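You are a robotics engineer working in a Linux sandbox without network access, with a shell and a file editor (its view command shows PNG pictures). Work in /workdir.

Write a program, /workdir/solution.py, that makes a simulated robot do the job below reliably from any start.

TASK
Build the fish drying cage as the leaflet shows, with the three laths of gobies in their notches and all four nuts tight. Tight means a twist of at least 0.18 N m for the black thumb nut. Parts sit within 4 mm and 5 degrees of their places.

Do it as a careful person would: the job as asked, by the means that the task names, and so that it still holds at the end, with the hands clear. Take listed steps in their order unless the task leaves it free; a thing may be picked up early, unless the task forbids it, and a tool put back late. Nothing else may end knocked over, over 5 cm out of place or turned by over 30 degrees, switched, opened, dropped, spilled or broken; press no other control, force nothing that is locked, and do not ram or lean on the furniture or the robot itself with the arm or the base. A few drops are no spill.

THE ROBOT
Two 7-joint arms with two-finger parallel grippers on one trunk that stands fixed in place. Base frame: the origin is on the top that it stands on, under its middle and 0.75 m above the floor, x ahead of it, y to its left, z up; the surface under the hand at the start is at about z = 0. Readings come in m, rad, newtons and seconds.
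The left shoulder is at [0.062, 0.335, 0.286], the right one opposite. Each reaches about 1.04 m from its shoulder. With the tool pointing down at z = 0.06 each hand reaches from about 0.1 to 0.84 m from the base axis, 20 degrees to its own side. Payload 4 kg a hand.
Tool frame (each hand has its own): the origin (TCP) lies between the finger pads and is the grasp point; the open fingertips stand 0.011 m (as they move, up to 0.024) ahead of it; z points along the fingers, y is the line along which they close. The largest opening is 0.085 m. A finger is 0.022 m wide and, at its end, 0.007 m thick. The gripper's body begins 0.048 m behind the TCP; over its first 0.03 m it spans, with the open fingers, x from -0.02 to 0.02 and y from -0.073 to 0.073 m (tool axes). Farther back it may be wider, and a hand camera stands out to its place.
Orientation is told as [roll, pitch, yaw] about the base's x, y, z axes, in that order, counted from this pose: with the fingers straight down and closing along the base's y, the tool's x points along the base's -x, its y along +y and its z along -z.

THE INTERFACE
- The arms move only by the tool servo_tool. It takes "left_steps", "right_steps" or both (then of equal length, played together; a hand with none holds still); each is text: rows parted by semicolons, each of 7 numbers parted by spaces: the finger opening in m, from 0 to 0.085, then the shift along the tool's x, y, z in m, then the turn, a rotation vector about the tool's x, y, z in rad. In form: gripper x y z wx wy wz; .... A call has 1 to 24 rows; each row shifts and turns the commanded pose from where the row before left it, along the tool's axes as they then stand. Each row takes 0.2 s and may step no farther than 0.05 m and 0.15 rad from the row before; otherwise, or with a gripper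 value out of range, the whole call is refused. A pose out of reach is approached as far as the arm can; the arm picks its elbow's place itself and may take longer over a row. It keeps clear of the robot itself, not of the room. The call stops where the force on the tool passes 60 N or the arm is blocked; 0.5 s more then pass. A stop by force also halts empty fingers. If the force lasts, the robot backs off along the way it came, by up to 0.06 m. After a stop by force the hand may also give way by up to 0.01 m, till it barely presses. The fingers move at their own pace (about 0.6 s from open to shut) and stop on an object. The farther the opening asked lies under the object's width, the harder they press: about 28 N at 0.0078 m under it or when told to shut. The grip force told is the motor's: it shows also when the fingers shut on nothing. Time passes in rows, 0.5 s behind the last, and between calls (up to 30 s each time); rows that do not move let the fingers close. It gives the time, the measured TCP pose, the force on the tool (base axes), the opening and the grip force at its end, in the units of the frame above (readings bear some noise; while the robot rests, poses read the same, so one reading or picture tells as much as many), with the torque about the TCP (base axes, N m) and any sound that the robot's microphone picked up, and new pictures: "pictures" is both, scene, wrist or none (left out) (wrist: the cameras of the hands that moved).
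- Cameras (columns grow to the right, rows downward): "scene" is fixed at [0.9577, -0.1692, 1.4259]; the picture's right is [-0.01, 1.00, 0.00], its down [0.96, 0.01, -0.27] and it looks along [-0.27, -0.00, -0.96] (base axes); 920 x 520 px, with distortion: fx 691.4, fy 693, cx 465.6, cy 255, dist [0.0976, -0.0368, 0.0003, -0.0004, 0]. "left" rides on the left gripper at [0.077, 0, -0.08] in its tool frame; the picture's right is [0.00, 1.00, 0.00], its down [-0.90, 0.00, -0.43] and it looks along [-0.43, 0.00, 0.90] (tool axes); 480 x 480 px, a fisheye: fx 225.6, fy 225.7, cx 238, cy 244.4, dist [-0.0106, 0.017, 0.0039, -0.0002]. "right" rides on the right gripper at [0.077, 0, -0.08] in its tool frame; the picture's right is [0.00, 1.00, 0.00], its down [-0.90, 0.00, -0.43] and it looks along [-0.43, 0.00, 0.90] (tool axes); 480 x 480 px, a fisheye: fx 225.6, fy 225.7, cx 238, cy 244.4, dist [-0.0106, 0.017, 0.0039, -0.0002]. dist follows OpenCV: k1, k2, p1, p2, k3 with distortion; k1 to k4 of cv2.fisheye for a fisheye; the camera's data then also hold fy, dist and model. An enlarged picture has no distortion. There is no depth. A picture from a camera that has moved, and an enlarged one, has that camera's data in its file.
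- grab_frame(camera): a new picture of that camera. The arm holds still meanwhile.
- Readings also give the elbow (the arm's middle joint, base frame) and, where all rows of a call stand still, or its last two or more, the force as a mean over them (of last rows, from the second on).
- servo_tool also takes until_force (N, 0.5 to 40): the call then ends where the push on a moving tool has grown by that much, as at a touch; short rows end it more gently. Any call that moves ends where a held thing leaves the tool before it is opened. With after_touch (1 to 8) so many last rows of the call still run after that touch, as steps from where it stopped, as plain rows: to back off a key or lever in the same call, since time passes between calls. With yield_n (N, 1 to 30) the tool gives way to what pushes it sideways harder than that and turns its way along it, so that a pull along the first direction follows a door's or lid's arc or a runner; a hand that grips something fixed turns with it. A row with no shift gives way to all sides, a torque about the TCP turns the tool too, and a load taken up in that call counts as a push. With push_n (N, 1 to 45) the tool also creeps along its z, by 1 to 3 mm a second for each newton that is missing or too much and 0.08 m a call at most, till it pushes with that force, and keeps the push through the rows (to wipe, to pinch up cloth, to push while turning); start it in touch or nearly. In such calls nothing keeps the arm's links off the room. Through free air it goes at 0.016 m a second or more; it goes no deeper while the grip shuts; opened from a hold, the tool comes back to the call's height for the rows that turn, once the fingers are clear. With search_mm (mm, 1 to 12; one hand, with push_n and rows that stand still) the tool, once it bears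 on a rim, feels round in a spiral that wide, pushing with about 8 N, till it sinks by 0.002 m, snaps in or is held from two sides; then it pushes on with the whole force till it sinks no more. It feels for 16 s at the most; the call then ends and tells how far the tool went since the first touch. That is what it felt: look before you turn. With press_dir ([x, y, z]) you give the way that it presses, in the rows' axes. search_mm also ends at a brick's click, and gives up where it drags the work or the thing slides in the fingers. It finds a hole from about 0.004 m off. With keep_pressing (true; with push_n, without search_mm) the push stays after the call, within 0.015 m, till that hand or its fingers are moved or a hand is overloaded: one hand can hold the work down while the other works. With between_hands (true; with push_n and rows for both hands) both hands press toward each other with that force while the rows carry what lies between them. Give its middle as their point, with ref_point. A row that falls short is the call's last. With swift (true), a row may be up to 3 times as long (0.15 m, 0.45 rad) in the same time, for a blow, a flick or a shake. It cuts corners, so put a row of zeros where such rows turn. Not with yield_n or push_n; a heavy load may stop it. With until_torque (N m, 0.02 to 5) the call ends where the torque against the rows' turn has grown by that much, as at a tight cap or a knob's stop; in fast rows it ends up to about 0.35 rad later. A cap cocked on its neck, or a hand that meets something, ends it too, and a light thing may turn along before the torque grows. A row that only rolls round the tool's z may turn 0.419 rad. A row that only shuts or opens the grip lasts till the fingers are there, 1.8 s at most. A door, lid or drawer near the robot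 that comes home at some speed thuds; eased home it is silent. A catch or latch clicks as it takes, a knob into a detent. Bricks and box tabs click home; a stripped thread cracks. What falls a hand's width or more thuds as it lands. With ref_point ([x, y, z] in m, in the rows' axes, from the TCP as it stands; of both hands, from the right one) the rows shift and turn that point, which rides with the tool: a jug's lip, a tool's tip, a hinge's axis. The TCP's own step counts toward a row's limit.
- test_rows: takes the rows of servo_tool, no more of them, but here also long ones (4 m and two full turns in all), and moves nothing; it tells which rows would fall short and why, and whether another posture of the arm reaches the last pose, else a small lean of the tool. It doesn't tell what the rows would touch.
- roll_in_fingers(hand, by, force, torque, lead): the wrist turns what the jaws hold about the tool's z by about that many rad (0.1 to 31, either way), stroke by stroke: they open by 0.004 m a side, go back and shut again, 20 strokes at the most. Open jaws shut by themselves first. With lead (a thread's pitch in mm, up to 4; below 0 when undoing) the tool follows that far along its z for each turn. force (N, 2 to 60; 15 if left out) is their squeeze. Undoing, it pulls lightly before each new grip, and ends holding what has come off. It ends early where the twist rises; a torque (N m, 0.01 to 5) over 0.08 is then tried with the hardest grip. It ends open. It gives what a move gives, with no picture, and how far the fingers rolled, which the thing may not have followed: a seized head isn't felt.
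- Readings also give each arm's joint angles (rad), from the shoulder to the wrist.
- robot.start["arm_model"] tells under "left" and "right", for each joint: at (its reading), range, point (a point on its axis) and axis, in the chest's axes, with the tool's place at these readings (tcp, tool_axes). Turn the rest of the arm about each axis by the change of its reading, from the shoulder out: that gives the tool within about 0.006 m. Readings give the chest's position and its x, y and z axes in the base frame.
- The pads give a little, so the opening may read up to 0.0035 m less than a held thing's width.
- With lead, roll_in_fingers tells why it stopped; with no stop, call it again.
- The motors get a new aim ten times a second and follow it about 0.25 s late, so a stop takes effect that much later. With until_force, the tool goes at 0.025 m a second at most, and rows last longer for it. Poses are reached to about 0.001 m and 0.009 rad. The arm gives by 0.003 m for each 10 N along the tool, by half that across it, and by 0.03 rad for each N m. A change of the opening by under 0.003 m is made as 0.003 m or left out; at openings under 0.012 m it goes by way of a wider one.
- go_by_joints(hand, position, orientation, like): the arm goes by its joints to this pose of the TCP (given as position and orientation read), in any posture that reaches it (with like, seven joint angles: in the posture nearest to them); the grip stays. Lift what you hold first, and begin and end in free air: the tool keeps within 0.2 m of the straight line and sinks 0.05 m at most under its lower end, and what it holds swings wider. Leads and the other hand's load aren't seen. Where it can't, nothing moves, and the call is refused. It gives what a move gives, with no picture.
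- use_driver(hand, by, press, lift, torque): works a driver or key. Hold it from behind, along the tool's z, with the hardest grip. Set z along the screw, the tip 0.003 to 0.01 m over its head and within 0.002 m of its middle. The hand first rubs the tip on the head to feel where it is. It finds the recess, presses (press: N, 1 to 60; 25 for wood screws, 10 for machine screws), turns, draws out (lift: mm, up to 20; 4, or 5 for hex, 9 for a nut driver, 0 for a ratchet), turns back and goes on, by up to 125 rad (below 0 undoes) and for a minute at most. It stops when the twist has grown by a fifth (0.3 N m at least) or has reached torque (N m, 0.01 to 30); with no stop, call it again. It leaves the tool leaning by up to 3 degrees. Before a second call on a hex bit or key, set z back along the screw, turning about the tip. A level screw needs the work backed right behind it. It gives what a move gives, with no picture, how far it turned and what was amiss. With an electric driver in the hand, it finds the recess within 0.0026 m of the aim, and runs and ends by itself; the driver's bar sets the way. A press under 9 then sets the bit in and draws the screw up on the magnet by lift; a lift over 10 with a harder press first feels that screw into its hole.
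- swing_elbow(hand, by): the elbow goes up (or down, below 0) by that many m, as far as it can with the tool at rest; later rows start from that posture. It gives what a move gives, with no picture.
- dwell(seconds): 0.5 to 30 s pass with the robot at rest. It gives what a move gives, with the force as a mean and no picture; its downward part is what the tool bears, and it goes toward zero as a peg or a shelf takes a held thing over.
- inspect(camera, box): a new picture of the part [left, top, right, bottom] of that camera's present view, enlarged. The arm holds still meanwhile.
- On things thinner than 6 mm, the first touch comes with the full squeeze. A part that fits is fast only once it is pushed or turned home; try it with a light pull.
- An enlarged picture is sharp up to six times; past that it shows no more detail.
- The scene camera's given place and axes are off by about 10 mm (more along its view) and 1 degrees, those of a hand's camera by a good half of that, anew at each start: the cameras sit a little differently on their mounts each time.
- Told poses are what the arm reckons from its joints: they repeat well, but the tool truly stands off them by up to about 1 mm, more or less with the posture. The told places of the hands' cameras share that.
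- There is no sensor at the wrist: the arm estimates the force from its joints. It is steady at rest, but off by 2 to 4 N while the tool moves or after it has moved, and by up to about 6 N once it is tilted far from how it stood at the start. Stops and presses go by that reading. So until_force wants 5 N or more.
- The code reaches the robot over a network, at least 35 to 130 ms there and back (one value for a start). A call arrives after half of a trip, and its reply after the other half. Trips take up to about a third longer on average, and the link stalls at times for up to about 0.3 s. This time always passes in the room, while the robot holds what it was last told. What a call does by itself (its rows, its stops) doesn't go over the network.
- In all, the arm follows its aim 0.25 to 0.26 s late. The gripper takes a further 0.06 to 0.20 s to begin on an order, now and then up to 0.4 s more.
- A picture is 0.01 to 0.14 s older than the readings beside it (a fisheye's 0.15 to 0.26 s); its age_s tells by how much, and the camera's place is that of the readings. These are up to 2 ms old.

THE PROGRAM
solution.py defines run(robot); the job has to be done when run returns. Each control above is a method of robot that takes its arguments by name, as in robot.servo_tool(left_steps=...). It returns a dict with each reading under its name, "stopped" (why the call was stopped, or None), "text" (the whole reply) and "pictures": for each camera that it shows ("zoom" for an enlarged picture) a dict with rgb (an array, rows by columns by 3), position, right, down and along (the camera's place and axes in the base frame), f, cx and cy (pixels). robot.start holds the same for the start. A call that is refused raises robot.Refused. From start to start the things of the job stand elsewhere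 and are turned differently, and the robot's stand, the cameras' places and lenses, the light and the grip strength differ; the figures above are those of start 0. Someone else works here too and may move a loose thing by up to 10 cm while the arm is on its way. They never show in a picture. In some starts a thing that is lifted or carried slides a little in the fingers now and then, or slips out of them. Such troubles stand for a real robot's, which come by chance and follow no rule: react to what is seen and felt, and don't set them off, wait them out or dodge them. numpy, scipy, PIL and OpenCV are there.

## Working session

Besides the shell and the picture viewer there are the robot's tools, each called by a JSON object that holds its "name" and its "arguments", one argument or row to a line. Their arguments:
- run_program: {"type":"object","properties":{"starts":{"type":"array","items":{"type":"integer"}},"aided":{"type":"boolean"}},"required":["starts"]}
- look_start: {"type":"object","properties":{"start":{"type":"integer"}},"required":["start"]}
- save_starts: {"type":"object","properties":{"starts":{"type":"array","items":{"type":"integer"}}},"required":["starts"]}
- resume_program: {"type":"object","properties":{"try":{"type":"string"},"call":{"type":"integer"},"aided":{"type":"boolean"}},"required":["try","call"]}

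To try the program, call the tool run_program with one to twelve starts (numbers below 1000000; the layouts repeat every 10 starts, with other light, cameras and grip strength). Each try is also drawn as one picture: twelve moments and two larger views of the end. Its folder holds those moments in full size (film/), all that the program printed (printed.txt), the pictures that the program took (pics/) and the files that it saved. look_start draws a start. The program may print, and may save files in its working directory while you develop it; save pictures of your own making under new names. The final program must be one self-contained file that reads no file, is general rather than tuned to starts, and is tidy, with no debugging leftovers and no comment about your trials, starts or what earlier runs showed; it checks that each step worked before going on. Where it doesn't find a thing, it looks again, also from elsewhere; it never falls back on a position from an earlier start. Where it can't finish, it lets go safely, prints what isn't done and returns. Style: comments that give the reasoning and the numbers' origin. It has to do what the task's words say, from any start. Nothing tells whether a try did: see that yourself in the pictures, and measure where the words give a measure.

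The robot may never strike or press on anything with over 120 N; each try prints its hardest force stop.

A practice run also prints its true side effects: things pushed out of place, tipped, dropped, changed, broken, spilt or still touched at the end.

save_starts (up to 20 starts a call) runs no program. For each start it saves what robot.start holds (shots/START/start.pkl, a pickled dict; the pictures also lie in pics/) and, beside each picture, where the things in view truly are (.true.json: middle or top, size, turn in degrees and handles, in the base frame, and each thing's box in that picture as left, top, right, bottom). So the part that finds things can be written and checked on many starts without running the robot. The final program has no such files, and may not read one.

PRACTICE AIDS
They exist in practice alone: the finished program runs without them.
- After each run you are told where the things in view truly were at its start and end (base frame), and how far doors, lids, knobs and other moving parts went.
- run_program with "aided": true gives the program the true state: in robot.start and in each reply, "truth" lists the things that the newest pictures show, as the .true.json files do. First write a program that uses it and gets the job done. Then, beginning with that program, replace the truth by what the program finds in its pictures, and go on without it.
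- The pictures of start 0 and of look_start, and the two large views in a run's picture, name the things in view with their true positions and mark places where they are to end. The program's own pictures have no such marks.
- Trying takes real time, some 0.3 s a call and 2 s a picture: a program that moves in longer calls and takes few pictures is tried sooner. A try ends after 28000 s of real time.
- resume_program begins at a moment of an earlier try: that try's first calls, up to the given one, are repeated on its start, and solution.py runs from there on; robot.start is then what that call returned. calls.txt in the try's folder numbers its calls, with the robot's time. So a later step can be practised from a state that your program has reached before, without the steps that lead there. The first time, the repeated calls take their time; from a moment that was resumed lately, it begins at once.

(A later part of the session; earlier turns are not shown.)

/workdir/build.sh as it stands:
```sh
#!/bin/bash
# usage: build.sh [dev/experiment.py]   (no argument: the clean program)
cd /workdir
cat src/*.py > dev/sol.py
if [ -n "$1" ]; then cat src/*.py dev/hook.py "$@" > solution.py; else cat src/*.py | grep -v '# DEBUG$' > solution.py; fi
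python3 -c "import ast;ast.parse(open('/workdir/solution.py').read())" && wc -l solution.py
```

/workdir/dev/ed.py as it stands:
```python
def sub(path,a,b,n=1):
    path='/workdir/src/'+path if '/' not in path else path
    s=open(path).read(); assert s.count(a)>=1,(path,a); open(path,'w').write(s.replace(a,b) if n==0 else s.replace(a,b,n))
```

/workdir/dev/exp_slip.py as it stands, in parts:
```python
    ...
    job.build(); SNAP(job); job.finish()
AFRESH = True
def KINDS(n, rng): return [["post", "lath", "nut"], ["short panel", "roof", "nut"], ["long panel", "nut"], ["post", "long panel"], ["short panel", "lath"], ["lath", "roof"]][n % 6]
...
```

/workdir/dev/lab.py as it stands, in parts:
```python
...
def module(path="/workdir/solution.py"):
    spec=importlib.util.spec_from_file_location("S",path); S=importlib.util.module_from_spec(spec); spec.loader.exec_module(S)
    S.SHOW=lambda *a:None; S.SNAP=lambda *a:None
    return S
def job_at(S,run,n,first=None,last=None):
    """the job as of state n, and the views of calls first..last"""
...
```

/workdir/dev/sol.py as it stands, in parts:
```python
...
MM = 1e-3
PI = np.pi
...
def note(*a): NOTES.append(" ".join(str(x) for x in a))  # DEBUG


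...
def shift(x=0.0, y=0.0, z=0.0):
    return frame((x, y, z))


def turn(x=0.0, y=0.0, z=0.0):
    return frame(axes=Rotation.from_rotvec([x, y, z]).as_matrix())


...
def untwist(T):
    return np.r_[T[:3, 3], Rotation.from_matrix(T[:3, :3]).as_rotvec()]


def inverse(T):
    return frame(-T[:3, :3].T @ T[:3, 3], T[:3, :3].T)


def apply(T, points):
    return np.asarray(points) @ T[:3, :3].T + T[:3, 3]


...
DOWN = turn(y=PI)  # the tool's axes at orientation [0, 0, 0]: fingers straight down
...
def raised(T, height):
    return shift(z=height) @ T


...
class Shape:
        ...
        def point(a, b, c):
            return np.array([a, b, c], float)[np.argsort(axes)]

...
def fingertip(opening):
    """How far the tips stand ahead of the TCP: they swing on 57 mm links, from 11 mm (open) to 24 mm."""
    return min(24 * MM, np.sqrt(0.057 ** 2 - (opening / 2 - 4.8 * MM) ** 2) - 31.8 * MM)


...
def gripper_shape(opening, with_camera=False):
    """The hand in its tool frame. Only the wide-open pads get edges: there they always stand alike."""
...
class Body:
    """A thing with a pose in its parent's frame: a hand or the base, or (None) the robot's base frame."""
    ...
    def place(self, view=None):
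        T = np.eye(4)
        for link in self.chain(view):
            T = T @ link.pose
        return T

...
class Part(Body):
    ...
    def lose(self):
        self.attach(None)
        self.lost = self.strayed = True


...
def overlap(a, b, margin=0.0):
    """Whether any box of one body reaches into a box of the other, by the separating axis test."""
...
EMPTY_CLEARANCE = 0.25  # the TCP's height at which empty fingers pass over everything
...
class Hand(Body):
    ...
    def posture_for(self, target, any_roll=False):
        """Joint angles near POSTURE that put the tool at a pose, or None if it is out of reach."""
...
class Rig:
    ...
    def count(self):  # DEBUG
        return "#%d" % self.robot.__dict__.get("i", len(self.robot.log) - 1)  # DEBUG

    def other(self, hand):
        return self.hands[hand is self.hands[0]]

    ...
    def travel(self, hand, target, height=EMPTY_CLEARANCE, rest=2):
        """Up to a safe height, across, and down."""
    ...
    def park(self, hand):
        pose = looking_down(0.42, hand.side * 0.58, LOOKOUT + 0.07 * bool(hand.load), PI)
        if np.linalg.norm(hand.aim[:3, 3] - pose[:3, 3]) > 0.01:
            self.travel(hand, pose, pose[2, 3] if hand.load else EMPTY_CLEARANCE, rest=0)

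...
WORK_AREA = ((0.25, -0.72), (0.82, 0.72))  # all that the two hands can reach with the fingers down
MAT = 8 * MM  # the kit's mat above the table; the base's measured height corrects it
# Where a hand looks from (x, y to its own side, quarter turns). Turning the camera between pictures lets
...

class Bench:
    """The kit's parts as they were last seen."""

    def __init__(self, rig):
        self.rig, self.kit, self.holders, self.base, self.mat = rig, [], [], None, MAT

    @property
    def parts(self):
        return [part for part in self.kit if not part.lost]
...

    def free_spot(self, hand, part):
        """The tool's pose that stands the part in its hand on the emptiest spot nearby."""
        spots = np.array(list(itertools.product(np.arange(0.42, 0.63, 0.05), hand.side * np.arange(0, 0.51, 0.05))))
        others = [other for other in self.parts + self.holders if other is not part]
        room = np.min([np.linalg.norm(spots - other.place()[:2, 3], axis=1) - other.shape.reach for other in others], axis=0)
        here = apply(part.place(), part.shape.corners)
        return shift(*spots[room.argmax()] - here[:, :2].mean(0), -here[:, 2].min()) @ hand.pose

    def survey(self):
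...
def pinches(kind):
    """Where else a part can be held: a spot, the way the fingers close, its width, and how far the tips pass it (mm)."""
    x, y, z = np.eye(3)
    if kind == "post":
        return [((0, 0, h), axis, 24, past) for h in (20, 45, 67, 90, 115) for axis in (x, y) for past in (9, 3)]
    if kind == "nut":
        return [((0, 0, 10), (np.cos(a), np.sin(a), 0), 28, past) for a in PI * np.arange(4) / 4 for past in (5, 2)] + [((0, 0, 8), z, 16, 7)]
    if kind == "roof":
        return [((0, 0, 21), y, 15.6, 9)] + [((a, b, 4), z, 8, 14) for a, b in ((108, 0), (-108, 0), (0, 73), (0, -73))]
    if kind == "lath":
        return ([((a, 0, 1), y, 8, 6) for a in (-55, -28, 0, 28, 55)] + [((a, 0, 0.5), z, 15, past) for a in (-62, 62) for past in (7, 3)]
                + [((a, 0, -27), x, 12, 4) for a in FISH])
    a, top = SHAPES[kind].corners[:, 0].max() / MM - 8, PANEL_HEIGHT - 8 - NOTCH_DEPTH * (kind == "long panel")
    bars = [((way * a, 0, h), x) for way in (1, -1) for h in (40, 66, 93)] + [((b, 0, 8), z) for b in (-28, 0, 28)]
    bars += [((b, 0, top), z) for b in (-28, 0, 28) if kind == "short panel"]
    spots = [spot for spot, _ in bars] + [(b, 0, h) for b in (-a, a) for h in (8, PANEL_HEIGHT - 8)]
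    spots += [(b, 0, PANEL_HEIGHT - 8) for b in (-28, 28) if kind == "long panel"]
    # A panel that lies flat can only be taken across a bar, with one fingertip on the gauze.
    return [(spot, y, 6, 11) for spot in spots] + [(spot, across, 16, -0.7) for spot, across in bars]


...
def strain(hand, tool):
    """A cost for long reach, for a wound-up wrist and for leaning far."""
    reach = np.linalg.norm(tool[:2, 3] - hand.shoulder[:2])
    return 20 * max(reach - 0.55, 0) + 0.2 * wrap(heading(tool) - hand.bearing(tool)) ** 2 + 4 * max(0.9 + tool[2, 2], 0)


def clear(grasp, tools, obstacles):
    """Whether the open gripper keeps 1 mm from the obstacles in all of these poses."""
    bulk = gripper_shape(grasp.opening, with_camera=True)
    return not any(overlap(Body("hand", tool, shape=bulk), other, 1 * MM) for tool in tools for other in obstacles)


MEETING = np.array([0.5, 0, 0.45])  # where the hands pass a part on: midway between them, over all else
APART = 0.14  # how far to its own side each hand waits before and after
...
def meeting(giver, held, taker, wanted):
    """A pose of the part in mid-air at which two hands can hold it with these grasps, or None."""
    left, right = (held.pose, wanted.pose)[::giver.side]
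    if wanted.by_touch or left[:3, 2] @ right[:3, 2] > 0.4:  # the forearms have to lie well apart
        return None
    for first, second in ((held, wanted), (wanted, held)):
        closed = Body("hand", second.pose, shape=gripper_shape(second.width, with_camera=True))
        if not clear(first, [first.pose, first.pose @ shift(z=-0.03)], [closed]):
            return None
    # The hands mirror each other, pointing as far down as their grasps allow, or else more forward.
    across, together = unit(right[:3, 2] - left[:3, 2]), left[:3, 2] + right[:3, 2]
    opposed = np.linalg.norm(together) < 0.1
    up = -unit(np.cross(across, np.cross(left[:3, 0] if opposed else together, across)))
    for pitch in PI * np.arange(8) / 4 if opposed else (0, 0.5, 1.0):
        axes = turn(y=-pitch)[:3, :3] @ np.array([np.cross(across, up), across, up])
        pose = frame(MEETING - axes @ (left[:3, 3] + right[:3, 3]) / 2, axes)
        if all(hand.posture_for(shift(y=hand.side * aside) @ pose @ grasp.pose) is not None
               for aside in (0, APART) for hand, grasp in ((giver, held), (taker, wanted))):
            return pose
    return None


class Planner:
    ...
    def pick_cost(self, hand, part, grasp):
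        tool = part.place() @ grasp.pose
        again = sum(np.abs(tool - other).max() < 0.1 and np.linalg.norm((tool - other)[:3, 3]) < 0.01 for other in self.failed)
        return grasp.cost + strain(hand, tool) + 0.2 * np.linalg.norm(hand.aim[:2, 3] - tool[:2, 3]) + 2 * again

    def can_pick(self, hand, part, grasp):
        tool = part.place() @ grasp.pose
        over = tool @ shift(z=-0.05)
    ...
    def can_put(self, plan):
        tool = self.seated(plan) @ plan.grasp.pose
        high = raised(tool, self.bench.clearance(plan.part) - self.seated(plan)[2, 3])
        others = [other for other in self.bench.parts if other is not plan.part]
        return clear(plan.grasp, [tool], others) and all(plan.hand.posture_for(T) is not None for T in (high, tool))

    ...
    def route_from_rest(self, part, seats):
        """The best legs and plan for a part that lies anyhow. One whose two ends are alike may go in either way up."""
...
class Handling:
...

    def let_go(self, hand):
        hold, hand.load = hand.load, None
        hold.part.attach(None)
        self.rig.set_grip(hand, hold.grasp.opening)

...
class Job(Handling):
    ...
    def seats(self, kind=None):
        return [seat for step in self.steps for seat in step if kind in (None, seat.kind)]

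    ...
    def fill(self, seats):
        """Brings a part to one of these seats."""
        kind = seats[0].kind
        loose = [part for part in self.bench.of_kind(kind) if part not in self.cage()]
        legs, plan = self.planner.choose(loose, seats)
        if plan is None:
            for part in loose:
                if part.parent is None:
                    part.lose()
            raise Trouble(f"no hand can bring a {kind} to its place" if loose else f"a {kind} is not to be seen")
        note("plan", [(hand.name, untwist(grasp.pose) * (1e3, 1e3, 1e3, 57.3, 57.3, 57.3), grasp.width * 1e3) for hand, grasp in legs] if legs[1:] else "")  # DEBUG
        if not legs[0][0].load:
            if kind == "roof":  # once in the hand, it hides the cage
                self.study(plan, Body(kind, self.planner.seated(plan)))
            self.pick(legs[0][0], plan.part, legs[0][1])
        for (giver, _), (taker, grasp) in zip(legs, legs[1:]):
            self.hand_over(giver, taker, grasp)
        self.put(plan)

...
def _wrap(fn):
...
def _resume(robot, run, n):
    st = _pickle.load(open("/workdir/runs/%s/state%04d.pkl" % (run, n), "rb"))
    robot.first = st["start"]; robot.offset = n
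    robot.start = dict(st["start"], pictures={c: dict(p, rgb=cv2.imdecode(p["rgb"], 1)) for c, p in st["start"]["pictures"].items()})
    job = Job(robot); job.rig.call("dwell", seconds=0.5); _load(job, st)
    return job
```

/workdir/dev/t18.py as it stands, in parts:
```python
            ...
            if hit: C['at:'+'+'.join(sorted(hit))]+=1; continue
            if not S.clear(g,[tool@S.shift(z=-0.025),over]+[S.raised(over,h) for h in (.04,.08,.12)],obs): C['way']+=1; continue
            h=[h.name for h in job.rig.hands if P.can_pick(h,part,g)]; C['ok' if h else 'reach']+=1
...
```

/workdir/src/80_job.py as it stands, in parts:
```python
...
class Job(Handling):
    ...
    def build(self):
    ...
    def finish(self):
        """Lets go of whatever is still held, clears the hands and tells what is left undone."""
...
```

View /workdir/runs/020_start99/film.png

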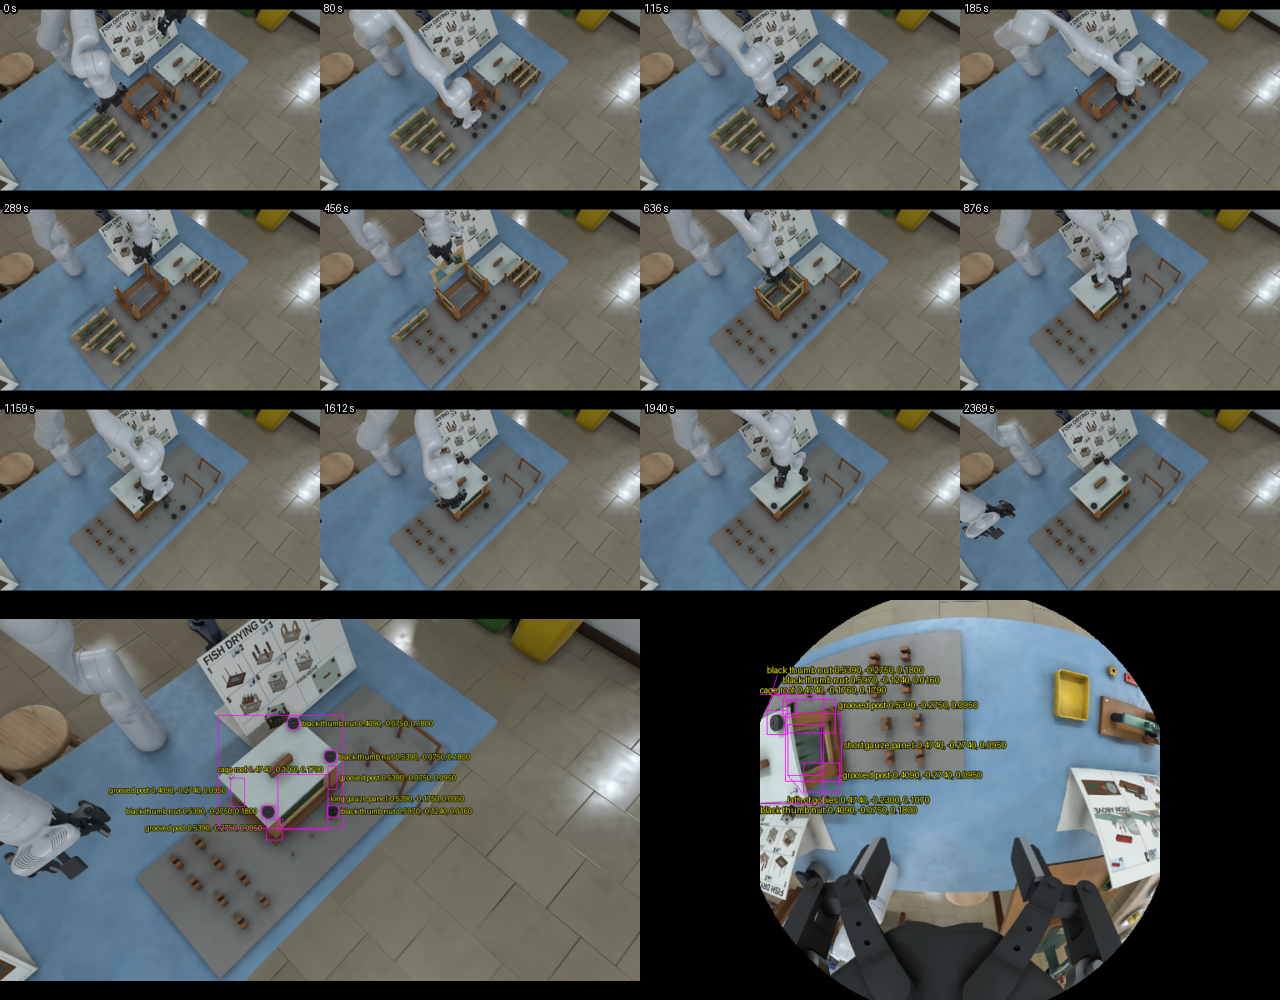

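```bash
cd /workdir/dev; python3 - <<'E'
from ed import sub
sub('70_plan.py','''def clear(grasp, tools, obstacles):
    """Whether the open gripper keeps 1 mm from the obstacles in all of these poses."""
    bulk = gripper_shape(grasp.opening, with_camera=True)
''','''def clear(opening, tools, obstacles):
    """Whether the gripper keeps 1 mm from the obstacles in all of these poses."""
    bulk = gripper_shape(opening, with_camera=True)
''')
sub('70_plan.py','clear(first, [first.pose','clear(first.opening, [first.pose')
sub('70_plan.py','clear(plan.grasp, [tool], others)','clear(plan.grasp.opening, [tool], others)')
sub('70_plan.py','''        tool = part.place() @ grasp.pose
        over = tool @ shift(z=-0.05)
        way = [tool, tool @ shift(z=-0.025), over] + [raised(over, h) for h in (0.04, 0.08, 0.12)]
        return (tool[2, 2] < -0.45 and clear(grasp, way, self.bench.obstacles(part))
                and all(hand.posture_for(T) is not None for T in (tool, raised(tool, 0.04))))
''','''        tool, (ground, *things) = part.place() @ grasp.pose, self.bench.obstacles(part)
        return (tool[2, 2] < -0.45 and clear(grasp.opening, approach(tool), [ground] + things) and clear(grasp.width, [tool], things)
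                and all(hand.posture_for(T) is not None for T in (tool, raised(tool, 0.04))))

    def way_out(self, part):
        """A hand, and the poses between which its shut fingertips can drag a part into the open; or None."""
        points, obstacles = apply(part.place(), part.shape.points), self.bench.obstacles(part)
        top, tools = points[points[:, 2] > points[:, 2].max() - 2 * MM].mean(0), []
        rose = [np.array([np.cos(a), np.sin(a), 0]) for a in PI * np.arange(16) / 8]
        for lean, yaw in itertools.product([0 * top] + [size * way for size in (0.35, 0.7) for way in rose[::2]], PI * np.arange(8) / 4):
            axes = turn(*lean) @ turn(z=yaw) @ DOWN
            # It is the lowest corner of the tips that comes down on the part.
            tools.append(shift(*top) @ axes @ shift(*np.sign(axes[2, :2].round(3)) * (8 * MM, 5 * MM), -fingertip(0)))
        starts = sorted(((hand, tool) for tool in tools if clear(0, approach(tool), obstacles) for hand in self.hands),
                        key=lambda start: strain(*start))
        moves = [length * way for length in (0.04, 0.08) for way in rose if within(SAFE_AREA, top + length * way)]
        for move in sorted(moves, key=lambda move: -self.bench.room((top + move)[:2], part)):
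            steps = [shift(*share * move) for share in np.linspace(0.2, 1, 5)]
            if not any(overlap(Body(part.kind, T @ part.place()), other, -2 * MM) for T in steps for other in obstacles):
                for hand, tool in starts:
                    end = steps[-1] @ tool
                    if clear(0, [T @ tool for T in steps], obstacles) and all(hand.posture_for(T) is not None for T in (tool, end)):
                        return hand, tool, end
        return None
''')
sub('70_plan.py','''MEETING = ''','''def approach(tool):
    """Poses on the way to a grasp: straight down, and the last 50 mm along the fingers."""
    return [tool, tool @ shift(z=-0.025)] + [raised(tool @ shift(z=-0.05), h) for h in (0, 0.04, 0.08, 0.12)]


MEETING = ''')
sub('70_plan.py','''        return [((0, 0, 10), (np.cos(a), np.sin(a), 0), 28, past) for a in PI * np.arange(4) / 4 for past in (5, 2)] + [((0, 0, 8), z, 16, 7)]
''','''        rims = itertools.product(PI * np.arange(4) / 4, ((10, 5), (10, 2), (7, 2)))
        return [((0, 0, h), (np.cos(a), np.sin(a), 0), 28, past) for a, (h, past) in rims] + [((0, 0, 8), z, 16, 7)]
''')
sub('60_bench.py','''    def free_spot(self, hand, part):
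        """The tool's pose that stands the part in its hand on the emptiest spot nearby."""
        spots = np.array(list(itertools.product(np.arange(0.42, 0.63, 0.05), hand.side * np.arange(0, 0.51, 0.05))))
        others = [other for other in self.parts + self.holders if other is not part]
        room = np.min([np.linalg.norm(spots - other.place()[:2, 3], axis=1) - other.shape.reach for other in others], axis=0)
        here = apply(part.place(), part.shape.corners)
        return shift(*spots[room.argmax()] - here[:, :2].mean(0), -here[:, 2].min()) @ hand.pose
''','''    def room(self, spot, part):
        """Roughly how far a spot on the table is from everything but this part."""
        others = [other for other in self.parts + self.holders if other is not part]
        return min(np.linalg.norm(spot - other.place()[:2, 3]) - other.shape.reach for other in others)

    def free_spot(self, hand, part):
        """The tool's pose that stands the part in its hand on the emptiest spot nearby."""
        spots = np.array(list(itertools.product(np.arange(0.42, 0.63, 0.05), hand.side * np.arange(0, 0.51, 0.05))))
        here = apply(part.place(), part.shape.corners)
        return shift(*max(spots, key=lambda spot: self.room(spot, part)) - here[:, :2].mean(0), -here[:, 2].min()) @ hand.pose
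''')
sub('60_bench.py','''MAT = 8 * MM''','''SAFE_AREA = ((0.34, -0.6), (0.67, 0.6))  # clear of the leaflet, and 50 mm from the table's far edge
MAT = 8 * MM''')
sub('60_bench.py','''class Bench:''','''def within(area, point):
    return ((area[0] <= point[:2]) & (point[:2] <= area[1])).all()


class Bench:''')
sub('75_hands.py','''    def let_go(self, hand):
''','''    def drag(self, part):
        """Draws a part that no hand can get round out into the open, with the fingertips on top of it."""
        rig, way = self.rig, self.planner.way_out(part)
        note(rig.count(), "drag", way and (way[0].name, way[1][:3, 3] * 1e3, way[1][:3, 2], way[2][:3, 3] * 1e3))  # DEBUG
        if way:
            hand, start, end = way
            rig.park(rig.other(hand))
            hand.grip = 0
            rig.travel(hand, start @ shift(z=-0.05), EMPTY_CLEARANCE + 0.1 * (1 + start[2, 2]))
            if rig.move(hand, start @ shift(z=-0.01), raised(start, -8 * MM), stride=0.003, until_force=6):
                note("   felt", untwist(inverse(start) @ hand.pose) * 1e3, hand.force)  # DEBUG
                rig.move(hand, shift(*(end - start)[:3, 3]) @ hand.aim, stride=0.004, push_n=6, press_dir=(-start[2, :3]).tolist(), until_force=20)
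                note("   dragged", untwist(inverse(end) @ hand.pose) * 1e3, hand.force)  # DEBUG
                part.pose, hand.aim = shift(*(hand.pose - start)[:2, 3]) @ part.pose, hand.pose
            rig.move(hand, hand.aim @ shift(z=-0.04), stride=0.02)

    def let_go(self, hand):
''')
sub('80_job.py','''                if part.parent is None:
                    part.lose()
''','''                if part.parent is None:
                    self.drag(part)
                    part.lose()
''')
E
cat ../src/*.py hook.py > sol.py; sed -i 's/S.clear(g,/S.clear(g.opening,/' t18.py; python3 - <<'E'
from lab import *
import time
S=module("/workdir/dev/sol.py"); np.set_printoptions(precision=2,suppress=True)
job,V=job_at(S,'020_start99',860); b=job.bench
for part in [p for p in b.parts if p.strayed and p.parent is None]:
    t=time.time(); w=job.planner.way_out(part); print(time.time()-t, w and (w[0].name,w[1],w[2][:3,3]*1e3))
    t=time.time(); print(job.planner.route_from_rest(part,[s for s in job.seats('nut') if not s.plan]),time.time()-t)
    part.pose=S.shift(*(w[2]-w[1])[:3,3])@part.pose
    t=time.time(); print(job.planner.route_from_rest(part,[s for s in job.seats('nut') if not s.plan]),time.time()-t)
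E
```

```text
0.3833954334259033 ('right', array([[ 0.97, -0.03, -0.24,  0.6 ],
       [ 0.03, -0.97,  0.24, -0.13],
       [-0.24, -0.24, -0.94,  0.05],
       [ 0.  ,  0.  ,  0.  ,  1.  ]]), array([651.95, -68.95,  49.84]))
([], None) 0.4348564147949219
([(<S.Hand object at 0x7f68a8d14440>, <S.Grasp object at 0x7f68a7192dd0>), (<S.Hand object at 0x7f68bb8ed6d0>, <S.Grasp object at 0x7f68a886eb30>)], <S.Plan object at 0x7f68a71a2b70>) 2.584182024002075
```

```bash
cd /workdir/dev; python3 - <<'E'
from ed import sub
sub('80_job.py','''                    self.drag(part)
                    part.lose()
''','''                    part.lose()
                    self.drag(part)
''')
E
cat > exp_res.py <<'E'
def _exp(robot):
    job = _resume(robot, RUN, CALL)
    job.build(); job.finish()
run = _wrap(_exp)
E
cd ..; (echo 'RUN, CALL = "020_start99", 860'; cat dev/exp_res.py) > /tmp/e.py; ./build.sh /tmp/e.py
```

```text
2389 solution.py
```

{"name": "resume_program", "arguments": {
  "try": "020_start99",
  "call": 860,
  "aided": true
}}

```text
start 99: the program ran to its end; ended at 2329 s after 199 calls; force stops 0; side effects: none; picture: runs/022_start99/film.png
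truly, at the start (base frame, m): grooved post middle [0.608, -0.28, 0.076], turned 90.0 degrees; grooved post middle [0.608, -0.21, 0.076], turned 180.0 degrees; grooved post middle [0.608, -0.14, 0.076], turned 90.0 degrees; grooved post middle [0.608, -0.07, 0.076], turned 180.0 degrees; long gauze panel middle [0.424, -0.465, 0.074], turned 90.0 degrees; long gauze panel middle [0.499, -0.465, 0.074], turned 90.0 degrees; short gauze panel middle [0.572, -0.445, 0.075], turned 90.0 degrees; short gauze panel middle [0.647, -0.445, 0.075], turned 90.0 degrees; lath of gobies middle [0.675, 0.11, 0.07], turned 180.0 degrees; lath of gobies middle [0.63, 0.11, 0.07], turned 180.0 degrees; lath of gobies middle [0.585, 0.11, 0.07], turned 180.0 degrees; cage roof middle [0.46, 0.11, 0.025], turned 90.0 degrees; black thumb nut middle [0.67, -0.28, 0.016], turned 90.0 degrees; black thumb nut middle [0.67, -0.21, 0.016], turned 90.0 degrees; black thumb nut middle [0.67, -0.14, 0.016], turned 90.0 degrees; black thumb nut middle [0.67, -0.07, 0.016], turned 90.0 degrees
truly, at the end (base frame, m): grooved post middle [0.538, -0.275, 0.095], turned 91.0 degrees; grooved post middle [0.539, -0.075, 0.095], turned 179.0 degrees; grooved post middle [0.408, -0.274, 0.095], turned 0.0 degrees; grooved post middle [0.409, -0.074, 0.095], turned -91.0 degrees; long gauze panel middle [0.538, -0.176, 0.095], turned -90.0 degrees; long gauze panel middle [0.408, -0.174, 0.095], turned -90.0 degrees; short gauze panel middle [0.474, -0.075, 0.095], turned 180.0 degrees; short gauze panel middle [0.473, -0.274, 0.095], turned 179.0 degrees; lath of gobies middle [0.474, -0.23, 0.107], turned 90.0 degrees; cage roof middle [0.473, -0.176, 0.179], turned 90.0 degrees; black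 thumb nut middle [0.408, -0.274, 0.18], turned -46.0 degrees; black thumb nut middle [0.539, -0.075, 0.18], turned 107.0 degrees; black thumb nut middle [0.409, -0.074, 0.18], turned 42.0 degrees; black thumb nut middle [0.538, -0.275, 0.18], turned 177.0 degrees; scrap tray middle [0.565, -0.845, 0.014], turned 90.0 degrees
Setback: no hand can bring a nut to its place
REFUSED go_by_joints it found no way there; nothing moved
The cage is built and all four nuts are tight.
real s 785 cpu 55 {'dwell': 1, 'servo_tool': 232, 'grab_frame': 42, 'inspect': 28, 'go_by_joints': 13, 'roll_in_fingers': 415, 'swing_elbow': 2} calls 200
```

```bash
cd /workdir; grep -v "refit\|miss\|there\|base 0\|cands\|fits\|roll" runs/022_start99/notes.txt | cut -c1-220
```

```text
== state 861 t 1756.9 fill
#1 drag ('right', array([ 595.4, -125.5,   49.8]), array([-0.2,  0.2, -0.9]), array([652. , -69. ,  49.8]))
   call 3 servo_tool STOP stopped in row 21 (right hand): touch | t: 1766.5
   felt [ 0.3  0.3 -0.   1.1 -6.2 -3.7] [-0.3  0.2 -0.7]
   dragged [ 1.9  1.5 -0.3 -0.4 -1.9 -2.9] [-2.9 -1.3  6. ]
SETBACK #5 no hand can bring a nut to its place
== state 867 t 1775.4 recover
#22 guess nut 0.87 [655.6 -68.1  24.5]
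#38 close nut 0.74 (array([655.6, -68.1,  17.5]), 180)
== state 914 t 1863.0 fill
plan [('left', array([ 0.,  0., -9.,  0.,  0., 45.]), 28.0), ('right', array([   0. ,   -0. ,   27.5, -166.3,   68.9,    0. ]), 28.0)]
#61 pick nut left share 0.74 moved [-0.2  0.1 -0.2  1.  -0.4 -0. ] [655.5 -68.2  24.4]
   opening 27.5 20.2 [-1.1  2.1  0.2]
#70    held share 0.83 [ 0.5  0.   0.8  0.  -6.   0. ] -> [ 0.3  0.1  0.9 -0.1 -6.1  0. ]
#80 meeting share 0.83 [ -0.5   0.    2.2   8.6 -21.5   0. ]
#83    taker share 0.79 [ -0.3  -0.3   1.9   3.  -17.8  -0. ]
   opening 27.5 20.7 [-0.7  1.6  1.3]
#90    held share 0.76 [ 0.1  0.   0.1  0.  -1.4  0. ] -> [ 0.6  0.2  0.1 -0.6 -1.5 -0. ]
#101 far share 0.84 [ 0.2  0.1  1.  -0.5 -2.  -0. ] [-1.4 -0.1 -1.6]
#108    peck False [-0.3 -0.2 -8.1 -0.9  3.1  0.5] [ 0.9 -3.3 -2. ]
   sunk -8.457624959917073
== state 976 t 2137.7 inspect
   elbow [  59.5   17.1   50.4  188.1   -7.9  110.5 -273.5]
#124    placed nut share 0.86 [ 0.3 -0.   0.1  0.  -0.   0. ]
== state 984 t 2149.1 tighten
   opening 28.1 20.4 [-2.4  1.4  0.4]
#142    placed nut share 0.91 [ 0.5  0.4  0.3  0.1 -0.   0. ]
== state 1002 t 2182.3 tighten
   opening 27.3 21.3 [-0.9  4.   0.3]
#160    placed nut share 0.85 [ 0.4  0.2 -0.3  0.1 -0.1  0. ]
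== state 1020 t 2214.3 tighten
   opening 28.1 20.6 [ 1.   0.  -1.3]
#178    placed nut share 0.87 [0.2 0.1 0.9 0.1 0.1 0. ]
== state 1038 t 2286.4 tighten
   opening 27.3 21.4 [-0.7  1.6 -1.6]
#196    placed nut share 0.88 [ 0.5  0.4  0.8  0.1 -0.   0. ]
cwd /workdir/runs/022_start99
```

```bash
cd /workdir; python3 - <<'E'
s=open('dev/exp_slip.py').read()
a=s.index('AFRESH = True'); b=s.index('run = _wrap(_exp)')
s=s[:a]+'''AFRESH = False
def KINDS(n, rng): return [["short panel", "lath", "nut"], ["post", "long panel", "nut"], ["long panel", "lath", "roof"], ["post", "short panel", "lath"]][n % 4]
'''+s[b:]
open('dev/exp_slip.py','w').write(s)
E
./build.sh dev/exp_slip.py
```

```text
2420 solution.py
```

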